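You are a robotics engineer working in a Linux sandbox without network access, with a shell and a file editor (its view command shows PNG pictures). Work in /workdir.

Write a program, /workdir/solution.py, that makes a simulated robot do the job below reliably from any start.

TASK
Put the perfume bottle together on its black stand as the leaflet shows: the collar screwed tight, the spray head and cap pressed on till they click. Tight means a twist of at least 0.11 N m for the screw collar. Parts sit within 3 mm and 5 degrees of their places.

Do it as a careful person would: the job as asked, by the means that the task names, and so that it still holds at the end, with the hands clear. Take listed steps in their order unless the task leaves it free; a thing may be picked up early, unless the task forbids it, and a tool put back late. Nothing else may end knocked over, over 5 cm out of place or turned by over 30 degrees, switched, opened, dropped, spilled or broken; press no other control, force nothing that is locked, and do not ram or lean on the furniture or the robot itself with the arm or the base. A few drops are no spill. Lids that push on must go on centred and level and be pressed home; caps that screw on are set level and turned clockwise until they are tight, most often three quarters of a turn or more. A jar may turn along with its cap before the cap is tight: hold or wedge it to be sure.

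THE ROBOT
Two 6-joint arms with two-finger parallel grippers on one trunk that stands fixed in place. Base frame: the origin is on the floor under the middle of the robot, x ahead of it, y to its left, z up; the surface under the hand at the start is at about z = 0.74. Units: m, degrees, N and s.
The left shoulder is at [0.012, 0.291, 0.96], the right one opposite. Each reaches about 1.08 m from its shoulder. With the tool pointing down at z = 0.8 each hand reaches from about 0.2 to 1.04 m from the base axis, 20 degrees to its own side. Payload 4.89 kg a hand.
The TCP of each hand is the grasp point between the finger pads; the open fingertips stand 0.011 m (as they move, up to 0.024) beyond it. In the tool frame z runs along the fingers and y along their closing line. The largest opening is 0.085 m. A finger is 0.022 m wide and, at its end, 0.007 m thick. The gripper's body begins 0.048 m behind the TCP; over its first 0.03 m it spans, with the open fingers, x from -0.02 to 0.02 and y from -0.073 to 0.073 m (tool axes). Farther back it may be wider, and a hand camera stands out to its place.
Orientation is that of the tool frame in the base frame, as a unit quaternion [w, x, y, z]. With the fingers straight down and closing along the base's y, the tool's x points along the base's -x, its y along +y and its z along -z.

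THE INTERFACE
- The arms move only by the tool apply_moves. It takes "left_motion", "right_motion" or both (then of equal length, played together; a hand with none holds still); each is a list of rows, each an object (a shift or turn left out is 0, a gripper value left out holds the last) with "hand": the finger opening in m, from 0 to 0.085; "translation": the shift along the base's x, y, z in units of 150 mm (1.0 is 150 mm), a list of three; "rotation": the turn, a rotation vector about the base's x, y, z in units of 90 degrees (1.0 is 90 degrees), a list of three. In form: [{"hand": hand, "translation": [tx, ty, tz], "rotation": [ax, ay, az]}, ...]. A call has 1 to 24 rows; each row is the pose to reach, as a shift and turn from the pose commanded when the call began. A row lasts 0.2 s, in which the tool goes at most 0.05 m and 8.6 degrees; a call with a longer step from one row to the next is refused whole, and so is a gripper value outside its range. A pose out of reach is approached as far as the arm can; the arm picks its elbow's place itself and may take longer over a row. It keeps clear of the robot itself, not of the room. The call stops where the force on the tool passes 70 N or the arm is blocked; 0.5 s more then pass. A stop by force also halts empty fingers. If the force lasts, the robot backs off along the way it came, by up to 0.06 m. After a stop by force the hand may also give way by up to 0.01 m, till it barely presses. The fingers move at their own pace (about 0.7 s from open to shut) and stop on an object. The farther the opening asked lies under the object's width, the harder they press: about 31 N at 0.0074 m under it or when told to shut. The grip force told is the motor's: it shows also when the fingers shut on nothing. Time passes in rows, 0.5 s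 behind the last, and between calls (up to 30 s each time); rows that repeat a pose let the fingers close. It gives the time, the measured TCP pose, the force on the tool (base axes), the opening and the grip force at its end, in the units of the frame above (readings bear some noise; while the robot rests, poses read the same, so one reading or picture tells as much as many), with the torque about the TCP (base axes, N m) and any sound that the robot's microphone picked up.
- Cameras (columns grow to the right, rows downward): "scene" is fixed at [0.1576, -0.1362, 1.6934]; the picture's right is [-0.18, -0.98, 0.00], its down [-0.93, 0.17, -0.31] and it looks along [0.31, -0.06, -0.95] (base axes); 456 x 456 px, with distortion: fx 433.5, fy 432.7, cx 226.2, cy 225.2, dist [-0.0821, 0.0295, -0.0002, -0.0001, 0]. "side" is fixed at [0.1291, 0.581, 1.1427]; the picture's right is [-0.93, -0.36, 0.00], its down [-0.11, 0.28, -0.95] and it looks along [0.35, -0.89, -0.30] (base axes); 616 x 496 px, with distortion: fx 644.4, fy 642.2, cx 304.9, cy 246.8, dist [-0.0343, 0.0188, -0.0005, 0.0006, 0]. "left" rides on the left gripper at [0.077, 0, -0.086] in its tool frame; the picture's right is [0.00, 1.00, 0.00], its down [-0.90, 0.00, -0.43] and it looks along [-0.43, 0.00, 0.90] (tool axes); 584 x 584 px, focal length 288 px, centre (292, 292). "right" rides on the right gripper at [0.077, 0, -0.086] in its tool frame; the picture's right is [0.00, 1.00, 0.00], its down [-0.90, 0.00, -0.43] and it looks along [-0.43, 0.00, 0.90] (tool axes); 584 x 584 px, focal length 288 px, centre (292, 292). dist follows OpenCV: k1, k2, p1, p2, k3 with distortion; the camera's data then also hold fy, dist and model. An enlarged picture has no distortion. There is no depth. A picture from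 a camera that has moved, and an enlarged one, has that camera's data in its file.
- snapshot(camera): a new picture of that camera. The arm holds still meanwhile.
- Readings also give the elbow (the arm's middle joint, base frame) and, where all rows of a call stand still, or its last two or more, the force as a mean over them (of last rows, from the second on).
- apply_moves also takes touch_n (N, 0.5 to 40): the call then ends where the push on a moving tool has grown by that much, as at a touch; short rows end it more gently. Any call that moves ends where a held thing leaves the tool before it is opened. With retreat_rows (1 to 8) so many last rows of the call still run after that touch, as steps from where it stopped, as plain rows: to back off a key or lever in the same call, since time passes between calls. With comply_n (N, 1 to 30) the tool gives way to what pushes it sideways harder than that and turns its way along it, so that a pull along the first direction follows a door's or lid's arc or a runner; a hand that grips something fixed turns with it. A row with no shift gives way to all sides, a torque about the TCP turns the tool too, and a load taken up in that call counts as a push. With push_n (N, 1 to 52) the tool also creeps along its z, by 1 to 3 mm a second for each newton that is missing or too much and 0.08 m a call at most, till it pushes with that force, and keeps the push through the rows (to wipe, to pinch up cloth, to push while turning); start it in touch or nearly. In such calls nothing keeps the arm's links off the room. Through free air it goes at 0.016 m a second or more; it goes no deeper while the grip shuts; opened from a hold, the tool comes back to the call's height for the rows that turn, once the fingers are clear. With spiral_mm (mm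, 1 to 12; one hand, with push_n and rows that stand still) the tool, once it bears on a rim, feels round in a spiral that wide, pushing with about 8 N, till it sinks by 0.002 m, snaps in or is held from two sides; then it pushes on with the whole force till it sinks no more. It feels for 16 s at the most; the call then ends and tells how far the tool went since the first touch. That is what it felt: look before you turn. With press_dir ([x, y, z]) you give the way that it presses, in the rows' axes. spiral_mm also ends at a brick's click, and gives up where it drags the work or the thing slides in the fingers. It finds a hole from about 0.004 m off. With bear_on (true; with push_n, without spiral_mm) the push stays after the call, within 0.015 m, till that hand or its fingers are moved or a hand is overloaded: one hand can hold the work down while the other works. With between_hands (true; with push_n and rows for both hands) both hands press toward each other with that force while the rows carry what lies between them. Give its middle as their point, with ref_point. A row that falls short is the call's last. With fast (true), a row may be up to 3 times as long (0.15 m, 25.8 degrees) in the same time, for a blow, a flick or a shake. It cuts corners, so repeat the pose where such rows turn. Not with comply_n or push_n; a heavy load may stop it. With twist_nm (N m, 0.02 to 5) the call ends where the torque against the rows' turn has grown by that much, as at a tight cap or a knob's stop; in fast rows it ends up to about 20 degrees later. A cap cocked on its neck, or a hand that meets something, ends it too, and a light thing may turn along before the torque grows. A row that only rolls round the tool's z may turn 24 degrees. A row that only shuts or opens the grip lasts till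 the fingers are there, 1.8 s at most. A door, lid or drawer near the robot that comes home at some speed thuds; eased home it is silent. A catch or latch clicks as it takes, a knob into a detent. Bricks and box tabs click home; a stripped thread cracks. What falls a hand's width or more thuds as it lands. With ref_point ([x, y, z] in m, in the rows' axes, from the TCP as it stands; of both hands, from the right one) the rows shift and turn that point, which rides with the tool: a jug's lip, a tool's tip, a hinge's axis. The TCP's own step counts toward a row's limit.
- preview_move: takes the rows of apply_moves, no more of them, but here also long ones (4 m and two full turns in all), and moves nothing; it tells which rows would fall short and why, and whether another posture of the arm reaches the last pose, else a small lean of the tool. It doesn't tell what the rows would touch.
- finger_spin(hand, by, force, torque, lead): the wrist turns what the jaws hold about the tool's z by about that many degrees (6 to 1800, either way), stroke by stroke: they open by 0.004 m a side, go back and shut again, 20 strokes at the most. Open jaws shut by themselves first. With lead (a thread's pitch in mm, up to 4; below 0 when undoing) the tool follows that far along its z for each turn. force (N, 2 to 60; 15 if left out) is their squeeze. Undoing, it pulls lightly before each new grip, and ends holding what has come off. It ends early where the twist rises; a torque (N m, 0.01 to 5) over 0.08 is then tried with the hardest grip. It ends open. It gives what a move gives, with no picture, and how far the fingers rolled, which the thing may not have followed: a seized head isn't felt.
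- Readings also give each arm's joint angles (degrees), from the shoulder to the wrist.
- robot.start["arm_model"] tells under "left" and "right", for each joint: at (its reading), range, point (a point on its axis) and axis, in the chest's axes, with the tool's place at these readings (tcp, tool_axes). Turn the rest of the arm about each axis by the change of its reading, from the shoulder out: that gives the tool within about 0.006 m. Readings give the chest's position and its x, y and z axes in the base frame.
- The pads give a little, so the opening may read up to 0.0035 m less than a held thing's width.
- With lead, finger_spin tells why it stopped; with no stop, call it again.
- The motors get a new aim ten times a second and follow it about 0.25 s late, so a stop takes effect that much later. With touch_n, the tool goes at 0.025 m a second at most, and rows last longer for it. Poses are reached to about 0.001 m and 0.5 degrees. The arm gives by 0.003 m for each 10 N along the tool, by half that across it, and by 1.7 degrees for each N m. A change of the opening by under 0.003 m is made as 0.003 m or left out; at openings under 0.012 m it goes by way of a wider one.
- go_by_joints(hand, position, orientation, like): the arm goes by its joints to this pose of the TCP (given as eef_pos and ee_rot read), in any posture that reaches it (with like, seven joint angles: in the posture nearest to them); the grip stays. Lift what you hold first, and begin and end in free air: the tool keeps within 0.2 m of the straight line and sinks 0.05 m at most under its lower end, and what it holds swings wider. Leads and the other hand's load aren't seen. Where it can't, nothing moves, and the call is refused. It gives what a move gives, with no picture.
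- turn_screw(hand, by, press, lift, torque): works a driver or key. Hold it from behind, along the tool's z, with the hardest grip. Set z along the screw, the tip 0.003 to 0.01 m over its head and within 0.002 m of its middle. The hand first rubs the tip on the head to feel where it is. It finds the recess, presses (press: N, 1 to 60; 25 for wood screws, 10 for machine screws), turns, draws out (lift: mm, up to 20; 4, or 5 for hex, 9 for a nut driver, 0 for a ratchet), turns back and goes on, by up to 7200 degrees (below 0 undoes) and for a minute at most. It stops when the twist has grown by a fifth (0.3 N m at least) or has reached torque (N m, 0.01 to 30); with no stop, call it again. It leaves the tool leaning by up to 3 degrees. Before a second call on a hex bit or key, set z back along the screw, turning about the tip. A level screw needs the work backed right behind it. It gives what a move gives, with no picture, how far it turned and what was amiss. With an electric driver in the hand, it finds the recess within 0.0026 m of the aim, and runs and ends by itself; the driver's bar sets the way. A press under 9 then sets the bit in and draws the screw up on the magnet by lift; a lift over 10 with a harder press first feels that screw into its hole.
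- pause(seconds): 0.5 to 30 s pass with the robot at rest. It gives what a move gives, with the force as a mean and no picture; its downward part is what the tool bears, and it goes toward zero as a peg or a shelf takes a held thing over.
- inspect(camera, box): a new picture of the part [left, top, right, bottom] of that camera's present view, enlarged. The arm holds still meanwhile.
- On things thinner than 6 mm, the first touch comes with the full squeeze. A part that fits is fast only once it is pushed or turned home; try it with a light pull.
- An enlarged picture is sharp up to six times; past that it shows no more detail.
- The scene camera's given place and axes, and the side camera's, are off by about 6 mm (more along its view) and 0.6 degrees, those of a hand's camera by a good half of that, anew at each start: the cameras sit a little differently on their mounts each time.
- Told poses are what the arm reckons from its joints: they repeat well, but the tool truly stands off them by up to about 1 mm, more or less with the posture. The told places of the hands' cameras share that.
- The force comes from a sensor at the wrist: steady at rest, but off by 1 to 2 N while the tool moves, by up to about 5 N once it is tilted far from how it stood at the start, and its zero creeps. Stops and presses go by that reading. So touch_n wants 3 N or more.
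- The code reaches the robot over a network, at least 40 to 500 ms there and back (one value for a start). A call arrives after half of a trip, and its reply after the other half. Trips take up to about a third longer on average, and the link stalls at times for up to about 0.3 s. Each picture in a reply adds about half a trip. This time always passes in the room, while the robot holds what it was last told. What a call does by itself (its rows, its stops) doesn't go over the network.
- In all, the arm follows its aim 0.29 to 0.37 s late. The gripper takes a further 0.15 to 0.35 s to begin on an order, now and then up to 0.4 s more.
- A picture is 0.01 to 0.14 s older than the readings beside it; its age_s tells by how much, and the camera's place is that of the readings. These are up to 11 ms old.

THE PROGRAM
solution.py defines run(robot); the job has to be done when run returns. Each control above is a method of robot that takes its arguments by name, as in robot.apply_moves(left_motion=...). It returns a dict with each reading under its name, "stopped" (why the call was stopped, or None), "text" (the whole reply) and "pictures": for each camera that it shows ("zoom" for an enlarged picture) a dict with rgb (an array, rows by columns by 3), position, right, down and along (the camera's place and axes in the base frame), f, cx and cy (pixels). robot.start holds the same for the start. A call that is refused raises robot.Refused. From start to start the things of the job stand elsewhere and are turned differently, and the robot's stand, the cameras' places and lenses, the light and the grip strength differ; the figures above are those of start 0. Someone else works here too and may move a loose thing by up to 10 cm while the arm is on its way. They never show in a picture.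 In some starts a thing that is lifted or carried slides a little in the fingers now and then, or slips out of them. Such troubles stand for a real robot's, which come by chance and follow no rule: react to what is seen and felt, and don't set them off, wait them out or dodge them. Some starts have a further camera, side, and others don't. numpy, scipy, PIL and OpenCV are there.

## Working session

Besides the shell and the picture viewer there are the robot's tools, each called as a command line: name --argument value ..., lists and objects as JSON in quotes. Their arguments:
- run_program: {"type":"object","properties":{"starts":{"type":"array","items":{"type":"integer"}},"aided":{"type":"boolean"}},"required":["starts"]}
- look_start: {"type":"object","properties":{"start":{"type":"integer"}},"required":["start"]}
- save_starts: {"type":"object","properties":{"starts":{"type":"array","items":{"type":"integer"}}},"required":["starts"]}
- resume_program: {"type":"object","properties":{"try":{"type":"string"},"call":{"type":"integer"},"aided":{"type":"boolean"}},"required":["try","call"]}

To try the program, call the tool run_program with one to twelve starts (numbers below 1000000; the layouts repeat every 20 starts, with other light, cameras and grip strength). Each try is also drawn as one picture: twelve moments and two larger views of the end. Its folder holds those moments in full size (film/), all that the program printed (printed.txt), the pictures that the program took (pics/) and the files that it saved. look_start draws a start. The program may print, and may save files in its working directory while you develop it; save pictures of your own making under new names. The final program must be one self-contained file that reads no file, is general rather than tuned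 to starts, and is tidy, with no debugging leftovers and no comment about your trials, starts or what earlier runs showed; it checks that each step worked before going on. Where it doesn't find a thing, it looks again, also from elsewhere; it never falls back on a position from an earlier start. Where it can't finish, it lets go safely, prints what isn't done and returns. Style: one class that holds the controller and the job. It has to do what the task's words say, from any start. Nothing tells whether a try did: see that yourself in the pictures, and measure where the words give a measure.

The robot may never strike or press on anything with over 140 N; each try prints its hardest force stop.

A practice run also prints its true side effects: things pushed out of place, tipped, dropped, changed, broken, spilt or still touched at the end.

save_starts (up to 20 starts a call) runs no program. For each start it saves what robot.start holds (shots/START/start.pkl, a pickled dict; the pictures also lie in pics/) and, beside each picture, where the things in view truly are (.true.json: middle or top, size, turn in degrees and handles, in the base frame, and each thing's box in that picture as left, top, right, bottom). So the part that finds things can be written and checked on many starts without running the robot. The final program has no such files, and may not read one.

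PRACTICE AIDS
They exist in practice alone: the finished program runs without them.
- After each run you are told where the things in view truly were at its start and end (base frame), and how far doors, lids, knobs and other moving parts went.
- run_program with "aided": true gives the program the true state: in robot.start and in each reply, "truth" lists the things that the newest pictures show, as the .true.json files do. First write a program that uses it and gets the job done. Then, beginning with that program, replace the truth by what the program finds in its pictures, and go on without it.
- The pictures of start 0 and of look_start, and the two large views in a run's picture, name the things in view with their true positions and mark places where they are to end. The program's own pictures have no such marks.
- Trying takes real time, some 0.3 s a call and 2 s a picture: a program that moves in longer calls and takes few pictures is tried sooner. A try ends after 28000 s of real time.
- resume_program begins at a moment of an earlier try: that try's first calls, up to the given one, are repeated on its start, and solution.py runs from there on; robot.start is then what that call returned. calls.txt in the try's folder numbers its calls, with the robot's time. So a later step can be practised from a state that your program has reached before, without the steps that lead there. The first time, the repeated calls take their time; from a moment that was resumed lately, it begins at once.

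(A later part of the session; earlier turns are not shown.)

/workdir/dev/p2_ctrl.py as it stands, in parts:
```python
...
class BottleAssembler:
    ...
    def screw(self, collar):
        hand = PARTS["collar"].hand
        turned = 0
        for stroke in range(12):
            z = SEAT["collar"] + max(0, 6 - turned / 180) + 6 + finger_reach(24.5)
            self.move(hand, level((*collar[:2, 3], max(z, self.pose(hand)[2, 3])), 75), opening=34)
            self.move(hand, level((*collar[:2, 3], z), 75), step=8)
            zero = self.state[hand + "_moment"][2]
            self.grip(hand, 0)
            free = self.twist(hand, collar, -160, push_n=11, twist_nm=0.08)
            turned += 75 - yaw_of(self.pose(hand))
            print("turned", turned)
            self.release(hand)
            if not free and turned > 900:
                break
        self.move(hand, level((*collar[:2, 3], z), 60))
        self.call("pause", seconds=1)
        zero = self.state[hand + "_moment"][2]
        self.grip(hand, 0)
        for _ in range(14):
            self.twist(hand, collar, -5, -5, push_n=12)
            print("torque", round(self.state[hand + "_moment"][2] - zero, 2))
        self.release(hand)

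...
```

run_program --starts '[0,1,2,4]' --aided true

```text
start 0: the program ran to its end; ended at 14 s after 9 calls; force stops 0; side effects: none; picture: runs/014_start0/film.png
truly, at the start (base frame, m): perfume stand middle [0.501, -0.118, 0.75], turned -111.0 degrees; glass flask middle [0.484, 0.107, 0.788], turned -98.0 degrees; lacquer sleeve middle [0.561, 0.096, 0.774], turned -98.0 degrees; square shoulder plate middle [0.509, -0.331, 0.756], turned -104.0 degrees; neck seal middle [0.471, 0.013, 0.752], turned -98.0 degrees; pump with its dip tube middle [0.548, 0.002, 0.801], turned -98.0 degrees; neck band middle [0.408, -0.401, 0.747], turned -104.0 degrees; screw collar middle [0.432, -0.299, 0.754], turned -104.0 degrees; spray head middle [0.419, -0.352, 0.75], turned -104.0 degrees; round perfume cap middle [0.488, -0.414, 0.764], turned -104.0 degrees; bottle tray middle [0.516, 0.057, 0.787], turned -98.0 degrees; perfume leaflet middle [0.723, -0.124, 0.873], turned -90.0 degrees; trim tray middle [0.461, -0.358, 0.747], turned -104.0 degrees
truly, at the end (base frame, m): perfume stand middle [0.465, -0.192, 0.75], turned -121.0 degrees; glass flask middle [0.484, 0.107, 0.788], turned -98.0 degrees; lacquer sleeve middle [0.561, 0.096, 0.774], turned -98.0 degrees; square shoulder plate middle [0.509, -0.331, 0.756], turned -104.0 degrees; neck seal middle [0.471, 0.013, 0.752], turned -98.0 degrees; pump with its dip tube middle [0.548, 0.002, 0.801], turned -98.0 degrees; neck band middle [0.408, -0.401, 0.747], turned -104.0 degrees; screw collar middle [0.432, -0.299, 0.754], turned -104.0 degrees; spray head middle [0.419, -0.352, 0.75], turned -104.0 degrees; round perfume cap middle [0.488, -0.414, 0.764], turned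 -104.0 degrees; perfume leaflet middle [0.723, -0.124, 0.873], turned -90.0 degrees; bottle tray middle [0.516, 0.057, 0.787], turned -98.0 degrees; trim tray middle [0.461, -0.358, 0.747], turned -104.0 degrees
on.py", line 851, in run
    BottleAssembler(robot).assemble()
    ~~~~~~~~~~~~~~~~~~~~~~~~~~~~~~~^^
  File "solution.py", line 841, in assemble
    self.calibrate("right")
    ~~~~~~~~~~~~~~^^^^^^^^^
  File "solution.py", line 595, in calibrate
    raise RuntimeError(f"the {hand} camera could not be checked against the stand")
RuntimeError: the right camera could not be checked against the stand

calls 9

start 1: the program ran to its end; ended at 635 s after 301 calls; force stops 0; side effects: none; picture: runs/014_start1/film.png
truly, at the start (base frame, m): perfume stand middle [0.528, -0.147, 0.75], turned -102.0 degrees; glass flask middle [0.522, 0.105, 0.788], turned -82.0 degrees; lacquer sleeve middle [0.599, 0.117, 0.774], turned -82.0 degrees; square shoulder plate middle [0.562, -0.285, 0.756], turned -87.0 degrees; neck seal middle [0.536, 0.011, 0.752], turned -82.0 degrees; pump with its dip tube middle [0.613, 0.023, 0.801], turned -82.0 degrees; neck band middle [0.453, -0.497, 0.743], turned -150.0 degrees; screw collar middle [0.479, -0.278, 0.754], turned -87.0 degrees; spray head middle [0.482, -0.332, 0.75], turned -87.0 degrees; round perfume cap middle [0.566, -0.371, 0.764], turned -87.0 degrees; trim tray middle [0.524, -0.325, 0.747], turned -87.0 degrees; bottle tray middle [0.566, 0.066, 0.787], turned -82.0 degrees; perfume leaflet middle [0.775, -0.156, 0.873], turned -96.0 degrees; blue lead middle [0.605, -0.752, 0.742]; blue plug middle [0.712, -0.724, 0.745], turned -94.0 degrees
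truly, at the end (base frame, m): perfume stand middle [0.528, -0.147, 0.75], turned -102.0 degrees; glass flask middle [0.529, -0.147, 0.792], turned -102.0 degrees; lacquer sleeve middle [0.528, -0.147, 0.79], turned -102.0 degrees; square shoulder plate middle [0.529, -0.147, 0.822], turned -102.0 degrees; neck seal middle [0.529, -0.147, 0.836], turned -108.0 degrees; pump with its dip tube middle [0.529, -0.147, 0.809], turned -141.0 degrees; neck band middle [0.529, -0.147, 0.831], turned -167.0 degrees; screw collar middle [0.529, -0.147, 0.837], turned -111.0 degrees; spray head middle [0.53, -0.147, 0.859], turned -101.0 degrees; round perfume cap middle [0.529, -0.147, 0.856], turned -104.0 degrees; bottle tray middle [0.566, 0.066, 0.787], turned -82.0 degrees; trim tray middle [0.524, -0.325, 0.747], turned -87.0 degrees; perfume leaflet middle [0.775, -0.156, 0.873], turned -96.0 degrees
solution.py", line 910, in g
    r=f(self,*a,**k)
  File "solution.py", line 823, in add
    if self.pick(name, self.find(name) if pose is None else pose) and self.put(name):
                       ~~~~~~~~~^^^^^^
  File "solution.py", line 910, in g
    r=f(self,*a,**k)
  File "solution.py", line 649, in find
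    raise RuntimeError(f"the {name} was not found")
RuntimeError: the cap was not found

calls 301

start 2: the program ran to its end; ended at 605 s after 302 calls; force stops 0; side effects: none; picture: runs/014_start2/film.png
truly, at the start (base frame, m): perfume stand middle [0.579, -0.009, 0.75], turned -94.0 degrees; glass flask middle [0.563, 0.274, 0.788], turned -100.0 degrees; lacquer sleeve middle [0.64, 0.26, 0.774], turned -100.0 degrees; square shoulder plate middle [0.642, -0.129, 0.756], turned -88.0 degrees; neck seal middle [0.546, 0.18, 0.752], turned -100.0 degrees; pump with its dip tube middle [0.623, 0.166, 0.801], turned -100.0 degrees; neck band middle [0.545, -0.326, 0.743], turned -171.0 degrees; screw collar middle [0.56, -0.12, 0.754], turned -88.0 degrees; spray head middle [0.562, -0.175, 0.75], turned -88.0 degrees; round perfume cap middle [0.645, -0.215, 0.764], turned -88.0 degrees; trim tray middle [0.604, -0.169, 0.747], turned -88.0 degrees; bottle tray middle [0.593, 0.223, 0.787], turned -100.0 degrees; perfume leaflet middle [0.815, 0.079, 0.873], turned -87.0 degrees; blue lead middle [0.715, -0.573, 0.742]
truly, at the end (base frame, m): perfume stand middle [0.579, -0.009, 0.75], turned -96.0 degrees; glass flask middle [0.58, -0.008, 0.792], turned -97.0 degrees; lacquer sleeve middle [0.58, -0.008, 0.79], turned -96.0 degrees; square shoulder plate middle [0.58, -0.008, 0.822], turned -96.0 degrees; neck seal middle [0.58, -0.008, 0.836], turned -103.0 degrees; pump with its dip tube middle [0.58, -0.008, 0.809], turned -106.0 degrees; neck band middle [0.58, -0.009, 0.831], turned 180.0 degrees; screw collar middle [0.58, -0.008, 0.837], turned -100.0 degrees; spray head middle [0.58, -0.008, 0.859], turned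 -96.0 degrees; round perfume cap middle [0.58, -0.008, 0.856], turned -97.0 degrees; bottle tray middle [0.593, 0.223, 0.787], turned -100.0 degrees; trim tray middle [0.604, -0.169, 0.747], turned -88.0 degrees; perfume leaflet middle [0.815, 0.079, 0.873], turned -87.0 degrees
solution.py", line 910, in g
    r=f(self,*a,**k)
  File "solution.py", line 823, in add
    if self.pick(name, self.find(name) if pose is None else pose) and self.put(name):
                       ~~~~~~~~~^^^^^^
  File "solution.py", line 910, in g
    r=f(self,*a,**k)
  File "solution.py", line 649, in find
    raise RuntimeError(f"the {name} was not found")
RuntimeError: the cap was not found

calls 302

start 4: the program ran to its end; ended at 685 s after 304 calls; force stops 0; side effects: none; picture: runs/014_start4/film.png
truly, at the start (base frame, m): perfume stand middle [0.585, -0.083, 0.75], turned -62.0 degrees; glass flask middle [0.53, 0.226, 0.788], turned -82.0 degrees; lacquer sleeve middle [0.607, 0.237, 0.774], turned -82.0 degrees; square shoulder plate middle [0.594, -0.212, 0.756], turned -95.0 degrees; neck seal middle [0.543, 0.132, 0.752], turned -82.0 degrees; pump with its dip tube middle [0.621, 0.143, 0.801], turned -82.0 degrees; neck band middle [0.507, -0.299, 0.747], turned -95.0 degrees; screw collar middle [0.514, -0.194, 0.754], turned -95.0 degrees; spray head middle [0.509, -0.249, 0.75], turned -95.0 degrees; round perfume cap middle [0.588, -0.298, 0.764], turned -95.0 degrees; bottle tray middle [0.574, 0.187, 0.787], turned -82.0 degrees; perfume leaflet middle [0.783, -0.057, 0.873], turned -91.0 degrees; trim tray middle [0.552, -0.247, 0.747], turned -95.0 degrees; purple pyjama top middle [0.935, -0.445, 0.784], its own corners (two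 of the hem, then the upper outer ends) [[1.029, -0.438, 0.743], [0.924, -0.464, 0.742], [1.016, -0.317, 0.752], [1.003, -0.506, 0.741]], the middle of its top edge [0.825, -0.413, 0.744], 12% lying open; blue plug middle [0.756, -0.628, 0.745], turned -90.0 degrees; lit mirror middle [0.88, -0.634, 0.845], turned -90.0 degrees
truly, at the end (base frame, m): perfume stand middle [0.586, -0.082, 0.75], turned -65.0 degrees; glass flask middle [0.586, -0.082, 0.792], turned -65.0 degrees; lacquer sleeve middle [0.586, -0.082, 0.79], turned -65.0 degrees; square shoulder plate middle [0.586, -0.082, 0.822], turned -65.0 degrees; neck seal middle [0.586, -0.082, 0.836], turned -94.0 degrees; pump with its dip tube middle [0.586, -0.082, 0.809], turned -70.0 degrees; neck band middle [0.586, -0.082, 0.831], turned -20.0 degrees; screw collar middle [0.586, -0.082, 0.837], turned -76.0 degrees; spray head middle [0.586, -0.082, 0.859], turned -65.0 degrees; round perfume cap middle [0.586, -0.082, 0.855], turned -71.0 degrees; bottle tray middle [0.574, 0.187, 0.787], turned -82.0 degrees; trim tray middle [0.552, -0.247, 0.747], turned -95.0 degrees; blue lead middle [0.651, -0.661, 0.742]; blue plug middle [0.754, -0.696, 0.744], turned -90.0 degrees; perfume leaflet middle [0.783, -0.057, 0.873], turned -91.0 degrees; purple pyjama top middle [0.935, -0.445, 0.784], its own corners (two of the hem, then the upper outer ends) [[1.029, -0.438, 0.743], [0.924, -0.464, 0.742], [1.016, -0.317, 0.752], [1.003, -0.506, 0.741]], the middle of its top edge [0.825, -0.413, 0.744], 12% lying open
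calls 304
```

```bash
cd /workdir/runs; for s in 1 2 4; do echo == $s; grep -E "^>> (check|pick|put)|MOUNT 5|turned" 014_start$s/log.txt | grep -v "True $" | sed -E 's/^>> check ([a-z]+) \[[^]]*\]/\1/' | cut -c1-110; grep "^torque" 014_start$s/log.txt | cut -d' ' -f2 | tr '\n' ' '; done
```

```text
== 1
MOUNT 5 [-0.3 1.44 -3.87] [0. 0.3 -0. ] 0.33
MOUNT 5 [0.53 1.45 1.02] [0. -0.1 0.3] 0.3
flask [-0. -0.1 -11.9] rise 0.6 off [-0.1 0.1] true (528, -147, 8, 97, -102, 0)
sleeve [-0. -0.5 -11.9] rise -0.6 off [0.6 -0.5] true (528, -148, 20, 80, -102, 0)
plate [-0.1 0.8 -11.3] rise 1.0 off [-0.2 0.2] true (528, -147, 76, 87, -102, 0)
seal [0.1 0.1 -11.9] rise -0.1 off [-0.3 -0.5] true (528, -148, 91, 102, -101, 0)
pump [0.2 -0.1 -11.6] rise -0.3 off [0.2 -0.4] true (529, -148, 18, 120, -127, 0)
collar [0.3 0. -12.8] rise 6.0 off [-0.6 0.4] true (528, -148, 94, 113, -104, 0)
turned 160.05612761884643
turned 319.7884102669898
turned 479.68242242199483
turned 639.5764345769999
turned 799.3859938670947
turned 959.4420918638566
turned 1064.711157505931
collar [0.1 0.3 -14. ] rise 0.5 off [-0.5 0.2] true (528, -147, 88, 107, -112, 0)
band [0.1 -0. -13.7] rise 0.8 off [0.4 0.2] true (529, -147, 87, 94, -167, 0)
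head [0.2 -0.3 -11.7] rise 6.1 off [-0.3 -0.1] true (529, -148, 119, 132, -102, 0)
head [-0.8 0.2 -12.1] rise 0.6 off [-0.2 0.3] true (530, -147, 113, 126, -102, 1)
>> check cap None true (529, -147, 96, 136, -104, 0)
0.07 0.04 0.03 0.08 0.17 0.08 0.15 0.17 0.16 0.16 0.13 0.07 0.15 0.2 == 2
MOUNT 5 [-1.25 -0.78 1.49] [0. -0.2 0.3] 0.27
MOUNT 5 [2.82 -1.06 -6.95] [-0.3 0.1 0.1] 0.29
flask [-0. -0.3 -3.8] rise 1.2 off [-0.4 -0.2] true (579, -10, 8, 97, -94, 0)
sleeve [-0.3 0.3 -4.4] rise 0.3 off [0. -0.6] true (580, -10, 20, 80, -95, 0)
plate [0.1 1.2 -4.6] rise 1.2 off [-0.2 0.2] true (580, -9, 76, 87, -94, 0)
seal [0.2 0.3 -4.4] rise -0.2 off [-0.2 -0.4] true (580, -10, 91, 102, -95, 0)
pump [-0.1 -0.1 -4.5] rise 0.8 off [-0.3 -0.3] true (580, -10, 18, 120, -93, 0)
collar [0.6 -0.4 -4.2] rise 5.7 off [-0.4 0.4] true (579, -9, 94, 113, -97, 0)
turned 160.05609799676188
turned 319.9502915070579
turned 480.0065706002656
turned 639.9007641105616
turned 799.9569093075586
turned 959.7662816191848
turned 1060.3088701961851
collar [0.1 0.4 -5.9] rise 0.5 off [-0.5 0.2] true (579, -9, 88, 107, -101, 0)
band [-0.1 -0.2 -8.8] rise 0.9 off [0.3 -0.1] true (580, -9, 87, 94, 180, 0)
head [0.1 -0.2 -6.8] rise 5.9 off [-0.4 0.3] true (580, -9, 118, 131, -97, 0)
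head [-1. -0. -7.5] rise 0.2 off [-0.3 0.4] true (580, -8, 113, 126, -97, 1)
>> check cap None true (580, -8, 96, 136, -97, 0)
0.01 0.06 0.08 0.09 0.14 0.15 0.13 0.13 0.07 0.05 0.16 0.15 0.17 0.15 == 4
MOUNT 5 [2.2 0.25 3.01] [0.1 -0.2 -0.7] 0.26
MOUNT 5 [-3.18 -1.65 -11.34] [0. -0.2 0.1] 0.34
flask [0.1 -0.4 27. ] rise 0.7 off [-0.6 0.1] true (584, -83, 8, 97, -62, 0)
sleeve [-0.1 0.6 26.8] rise -0.6 off [0.2 0.4] true (584, -82, 20, 80, -63, 0)
plate [-0.1 0.5 27.8] rise 1.1 off [-0.1 -0.1] true (585, -82, 76, 87, -62, 0)
seal [-0. -0.3 27.3] rise -0.0 off [0.3 -0.1] true (585, -83, 91, 103, -62, 0)
pump [-0.2 -0.2 27. ] rise 0.1 off [0.3 -0.1] true (585, -83, 18, 121, -31, 0)
collar [-0.4 -0.6 26.7] rise 5.8 off [-0.6 -0.4] true (585, -83, 94, 113, -62, 0)
turned 159.73238174420328
turned 319.5417904219394
turned 479.43598393223544
turned 639.4918810829147
turned 799.5477782335939
turned 959.6038092819168
turned 1066.6517430455792
collar [-0.1 -0.2 25.4] rise 0.2 off [-0.7 -0.3] true (585, -82, 88, 107, -78, 0)
band [0.1 -0.2 26.3] rise 1.0 off [0.4 0.1] true (586, -82, 87, 94, -20, 0)
head [-0.1 -0.3 24.9] rise 6.5 off [-0.4 0.1] true (586, -82, 119, 132, -65, 0)
head [-1.3 -0.5 25.3] rise 0.4 off [-0.4 -0.1] true (586, -82, 113, 126, -65, 2)
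cap [-0.1 0.1 25.3] rise 1.2 off [-0.2 -0.5] true (586, -82, 96, 136, -71, 0)
cap [-0. 0. 25.2] rise 0.4 off [-0.6 -0.5] true (586, -82, 95, 135, -71, 0)
0.07 0.08 0.11 0.12 0.16 0.2 0.19 0.18 0.17 0.1 0.0 0.17 0.22 0.19 
```

```bash
cd /workdir/runs; for s in 1 2 4; do echo == $s; awk '/^turned 95/{p=1} p{print} /^>> screw/{p=0}' 014_start$s/log.txt | grep -v "^torque" | sed -E 's/ ap r n[0-9]+ t[0-9.]+//; s/push_n=12//; s/(flask|sleeve|seal|pump|plate)\([^)]*\)//g' | awk '/^TRUE/{printf " %s",$0; next}{printf "\n%s",$0}' | cut -c1-170; done
```

```text
== 1

turned 959.4420918638566
#171 [529. -147.1 116.9] [0. -0.1 -85.1] F [0.3, -0.1, -0.4] Mz 0.03 o 33.7 0  
#172 [528.4 -147.6 117.7] [0. -0.1 75. ] F [0.3, -0.2, -0.4] Mz 0.02 o 33.7 0  
#173 [528.3 -147.6 117.7] [0. -0.1 75. ] F [0.3, -0.2, -0.6] Mz 0.02 o 33.7 0  
#174 [528.3 -147.6 117.8] [0. -0.1 75. ] F [0.4, -0.3, -0.4] Mz 0.02 o 24.8 34   TRUE collar(528,-147,88,108,19,0)
#175 [528.3 -146.9 116.8] [-0.2 0. -30.3] F [-0.8, 0.1, 0.5] Mz -0.02 o 24.8 34 push_n=11 twist_nm=0.08 stopped in row 16 (right hand): the torque grew by the amount aske
turned 1064.711157505931
#176 [528.4 -146.9 116.9] [-0.2 0. -30.3] F [0.2, -0.2, -0.6] Mz 0.0 o 34.0 0   TRUE collar(528,-147,88,107,-85,0)
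#177 [529. -147.8 118.4] [0. -0.2 60.3] F [0.2, -0.3, -0.2] Mz 0.02 o 34.0 0  
#178 pa r n0 t363.4 [529. -147.8 118.4] [0. -0.2 60.3] F [0.1, -0.3, -0.3] Mz 0.01 o 34.0 0 seconds=1 
#179 [529. -147.8 118.4] [-0.1 -0.2 60.3] F [0.1, -0.1, -0.2] Mz 0.01 o 24.8 34   TRUE collar(529,-147,88,107,-85,0)
#180 [529.1 -147.3 117.9] [0. -0.4 55.4] F [-3.3, -1.0, 13.8] Mz 0.08 o 24.8 33   TRUE  collar(529,-147,88,107,-88,0)
#181 [529. -147.1 117.1] [-0.1 -0.2 50.2] F [-1.4, -0.8, 11.1] Mz 0.05 o 24.5 34  
#182 [529. -147.2 116.8] [0. -0.2 45.2] F [-2.6, -1.1, 11.1] Mz 0.04 o 24.5 34   TRUE  collar(529,-147,88,107,-91,0)
#183 [528.9 -147.3 116.6] [-0.1 -0.4 40.2] F [-1.8, -0.6, 11.6] Mz 0.09 o 23.9 34   TRUE collar(529,-147,88,107,-95,0)
#184 [528.8 -147.4 116.3] [0.1 -0.3 35.4] F [-2.7, -1.8, 11.7] Mz 0.18 o 23.9 34   TRUE  collar(529,-147,88,107,-99,0)
#185 [528.7 -147.4 116.1] [0. -0.5 30.3] F [-2.1, -1.1, 11.9] Mz 0.09 o 24.5 34   TRUE  collar(529,-147,88,107,-103,0)
#186 [528.7 -147.4 116. ] [-0.1 -0.5 25.3] F [-1.9, -1.3, 11.7] Mz 0.16 o 24.5 34   TRUE  collar(528,-147,88,107,-107,0)
#187 [528.8 -147.2 115.7] [0.1 -0.5 20.5] F [-1.6, -1.0, 11.2] Mz 0.18 o 24.5 34   TRUE   collar(528,-147,88,107,-110,0)
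#188 [528.9 -147.4 115.4] [0.1 -0.6 15.4] F [-0.1, 0.4, 10.7] Mz 0.17 o 24.8 34   TRUE  collar(528,-147,88,107,-111,0)
#189 [529.3 -147.5 114.7] [0.1 -0.3 10.6] F [-0.6, 0.7, 10.9] Mz 0.17 o 24.8 34  
#190 [529.1 -147.7 113.9] [0.1 -0.6 5.6] F [0.1, 0.4, 10.9] Mz 0.14 o 24.8 33  
#191 [529.4 -147.8 113. ] [0.1 -0.1 0.2] F [-0.7, 0.4, 11.2] Mz 0.08 o 24.8 34  
#192 [529.1 -147.4 112.2] [0.1 -0.5 -4.6] F [-0.3, 0.8, 11.3] Mz 0.16 o 24.5 34  
#193 [529.3 -147.5 111.8] [0. -0.6 -9.2] F [-0.3, 0.5, 11.1] Mz 0.21 o 24.5 34   TRUE collar(528,-147,88,107,-112,0)
#194 [529.3 -147.5 111.9] [0. -0.6 -9.3] F [0.2, -0.3, -0.3] Mz 0.02 o 33.7 0  
>> screw  None 
== 2

turned 959.7662816191848
#173 [579.7 -8.4 116.6] [0. -0.1 -84.8] F [0.2, 0.6, 0.0] Mz 0.02 o 33.5 0  
#174 [579.4 -8.5 116.6] [0. 0. 75.] F [-0.3, 0.5, -0.6] Mz 0.0 o 33.5 0  
#175 [579.4 -8.5 116.5] [0. 0. 75.] F [-0.1, 0.6, -0.5] Mz 0.0 o 33.5 0  
#176 [579.8 -9.5 116.5] [0.1 -0.1 75. ] F [-0.6, 0.3, -0.6] Mz 0.0 o 24.3 33  
#177 [579.5 -8.7 115.9] [-0.1 -0.1 -25.5] F [-1.1, -0.4, 1.0] Mz -0.04 o 24.3 34 push_n=11 twist_nm=0.08 stopped in row 15 (right hand): the torque grew by the amount ask
turned 1060.3088701961851
#178 [579.5 -8.7 115.9] [-0.1 -0.1 -25.5] F [-0.4, -0.1, 0.1] Mz 0.01 o 33.5 0   TRUE collar(579,-9,88,107,-72,0)
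#179 [579.6 -8.7 118.9] [0. -0.1 60.1] F [0.2, 0.5, -0.1] Mz 0.02 o 33.5 0  
#180 pa r n0 t350.9 [579.6 -8.7 118.8] [0.1 -0.1 60. ] F [0.1, 0.5, -0.1] Mz 0.03 o 33.5 0 seconds=1 
#181 [579.6 -8.7 118.9] [0. -0.1 60. ] F [0.1, 0.4, 0.1] Mz 0.02 o 24.3 34  
#182 [580.3 -8.7 119. ] [0.1 -0.2 55.2] F [-3.0, 0.5, 12.3] Mz 0.04 o 24.3 34   TRUE   collar(580,-9,88,107,-77,0)
#183 [580.1 -8.6 118.9] [0. -0.2 50.2] F [-2.1, -0.8, 11.5] Mz 0.09 o 24.3 34   TRUE collar(580,-9,88,107,-82,0)
#184 [580.2 -8.6 118.9] [0. -0.1 45.4] F [-2.9, -1.2, 12.4] Mz 0.11 o 24.3 33   TRUE  collar(580,-9,88,107,-87,0)
#185 [580.2 -8.6 118.8] [0. -0.1 40.5] F [-2.3, -1.8, 10.8] Mz 0.12 o 24.3 34   TRUE  collar(580,-9,88,107,-91,0)
#186 [580.2 -8.4 118.6] [-0.1 -0.2 35.6] F [-3.4, -1.4, 12.3] Mz 0.17 o 24.3 34   TRUE     collar(580,-9,88,107,-95,0)
#187 [580.3 -8.4 117.9] [0. -0.2 30.4] F [-1.3, 2.1, 10.6] Mz 0.18 o 24.8 34   TRUE stand(579,-9,0,20,-96,0)  collar(580,-9,88,107,-97,0)
#188 [580.2 -8.2 117.3] [0.1 -0.2 25.5] F [-0.7, -0.1, 10.9] Mz 0.16 o 24.8 34   TRUE collar(579,-9,88,107,-98,0)
#189 [580.3 -8.4 116.6] [0.2 -0.1 20.4] F [-0.4, -0.2, 10.7] Mz 0.16 o 24.8 34  
#190 [580.4 -8.3 115.6] [0.2 -0.1 15.3] F [-0.7, 0.0, 9.9] Mz 0.1 o 24.8 34  
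#191 [580.4 -8.3 114.8] [0.2 -0.3 10.2] F [-0.2, -0.3, 10.4] Mz 0.08 o 24.3 34  
#192 [580.4 -8.3 114.3] [0.1 -0.3 5.4] F [0.2, -0.6, 10.5] Mz 0.19 o 24.3 34  
#193 [580.8 -8.3 113.5] [0. -0.2 0.6] F [-0.5, -0.3, 11.0] Mz 0.18 o 24.3 34   TRUE     collar(579,-8,88,107,-100,0)
#194 [580.9 -8.5 112.8] [0. -0.2 -4.6] F [-0.5, -0.2, 10.4] Mz 0.2 o 24.8 34   TRUE collar(579,-8,88,107,-101,0)
#195 [580.5 -8.7 112.2] [0.1 -0.5 -9.5] F [0.1, 0.3, 10.1] Mz 0.18 o 24.8 34   TRUE collar(579,-9,88,107,-101,0)
#196 [580.4 -8.7 112.2] [0.1 -0.5 -9.5] F [-0.4, 0.1, -0.2] Mz 0.02 o 34.0 0  
>> screw  None 
== 4

turned 959.6038092819168
#192 [584.6 -82.1 116.6] [0.1 -0.3 -85.1] F [0.2, 0.5, -0.1] Mz 0.01 o 33.9 0  
#193 [584.7 -81.9 117.4] [0. 0. 75.2] F [0.2, -0.8, 0.3] Mz 0.0 o 33.9 0  
#194 [584.7 -81.9 117.4] [0. 0. 75.] F [-0.2, -0.8, 0.4] Mz 0.0 o 33.9 0  
#195 [584.7 -81.9 117.4] [0. 0. 75.] F [0.4, -0.8, 0.6] Mz -0.01 o 24.0 35  
#196 [584.5 -82. 116.6] [0.1 -0.2 -32. ] F [0.3, 0.5, 1.0] Mz -0.05 o 24.0 35 push_n=11 twist_nm=0.08 stopped in row 16 (right hand): the torque grew by the amount asked;
turned 1066.6517430455792
#197 [584.5 -82. 116.6] [0. -0.2 -32. ] F [0.5, -0.2, 0.8] Mz 0.02 o 33.6 0  
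#198 [584.8 -82.3 118.6] [0.1 -0.2 60.3] F [-0.5, 0.4, -0.6] Mz -0.01 o 33.6 0  
#199 pa r n0 t451.4 [584.8 -82.4 118.6] [0.1 -0.2 60.3] F [-0.2, 0.2, -0.7] Mz 0.0 o 33.6 0 seconds=1 
#200 [584.8 -82.4 118.6] [0.1 -0.2 60.3] F [-0.5, 0.4, -0.6] Mz -0.01 o 24.3 34  
#201 [585.4 -81.7 118.3] [0.1 -0.1 55.1] F [-2.9, -1.5, 12.4] Mz 0.07 o 24.0 35   TRUE  collar(586,-82,88,107,-51,0)
#202 [585. -81.8 118.2] [0. -0.4 50.2] F [-2.9, -1.1, 11.4] Mz 0.08 o 24.0 34   TRUE   collar(585,-82,88,107,-55,0)
#203 [584.9 -81.7 118.1] [0. -0.2 45.3] F [-2.2, -0.7, 10.8] Mz 0.11 o 24.0 34   TRUE  collar(585,-82,88,107,-59,0)
#204 [584.8 -81.9 117.9] [-0.1 -0.4 40.2] F [-2.0, -1.4, 10.4] Mz 0.12 o 24.3 34   TRUE   collar(585,-82,88,107,-63,0)
#205 [585.1 -81.7 117.7] [-0.1 -0.1 35.3] F [-3.7, -1.2, 13.6] Mz 0.16 o 24.3 35   TRUE  collar(585,-82,88,107,-67,0)
#206 [584.9 -81.7 117.5] [0. -0.2 30.4] F [-1.6, -0.3, 13.1] Mz 0.2 o 24.3 34   TRUE   collar(585,-82,88,107,-71,0)
#207 [585.3 -81.7 117.2] [0. -0.5 25.5] F [-0.6, 1.0, 12.6] Mz 0.19 o 24.8 36   TRUE stand(585,-82,0,20,-64,0)     collar(585,-82,88,107,-73,0)
#208 [585.2 -81.7 116.5] [0. -0.2 20.3] F [0.1, 0.0, 10.1] Mz 0.18 o 24.8 34   TRUE  collar(585,-82,88,107,-74,0)
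#209 [585.1 -81.7 115.8] [0. -0.3 15.4] F [0.2, 0.6, 10.3] Mz 0.17 o 24.8 35  
#210 [584.9 -81.8 115.1] [0. -0.2 10.2] F [0.5, 0.9, 10.4] Mz 0.1 o 24.8 34  
#211 [585.2 -81.6 114.1] [0. -0.2 5. ] F [-0.6, 0.4, 11.0] Mz 0.0 o 24.3 35  
#212 [584.9 -81.6 113.7] [0.1 -0.5 0.5] F [0.1, 1.0, 10.5] Mz 0.17 o 24.0 35   TRUE collar(585,-82,88,107,-75,0)
#213 [585.3 -81.7 113.4] [0.1 -0.3 -4.6] F [-0.5, -0.1, 10.3] Mz 0.22 o 24.3 35   TRUE  collar(585,-82,88,107,-76,0)
#214 [585.3 -81.6 112.9] [0. -0.1 -9.5] F [-0.1, 0.3, 12.8] Mz 0.19 o 24.8 35   TRUE  collar(585,-82,88,107,-78,0)
#215 [585.2 -81.6 112.9] [0. -0.1 -9.5] F [0.1, 0.7, -0.1] Mz 0.02 o 33.6 0  
>> screw  None 
```

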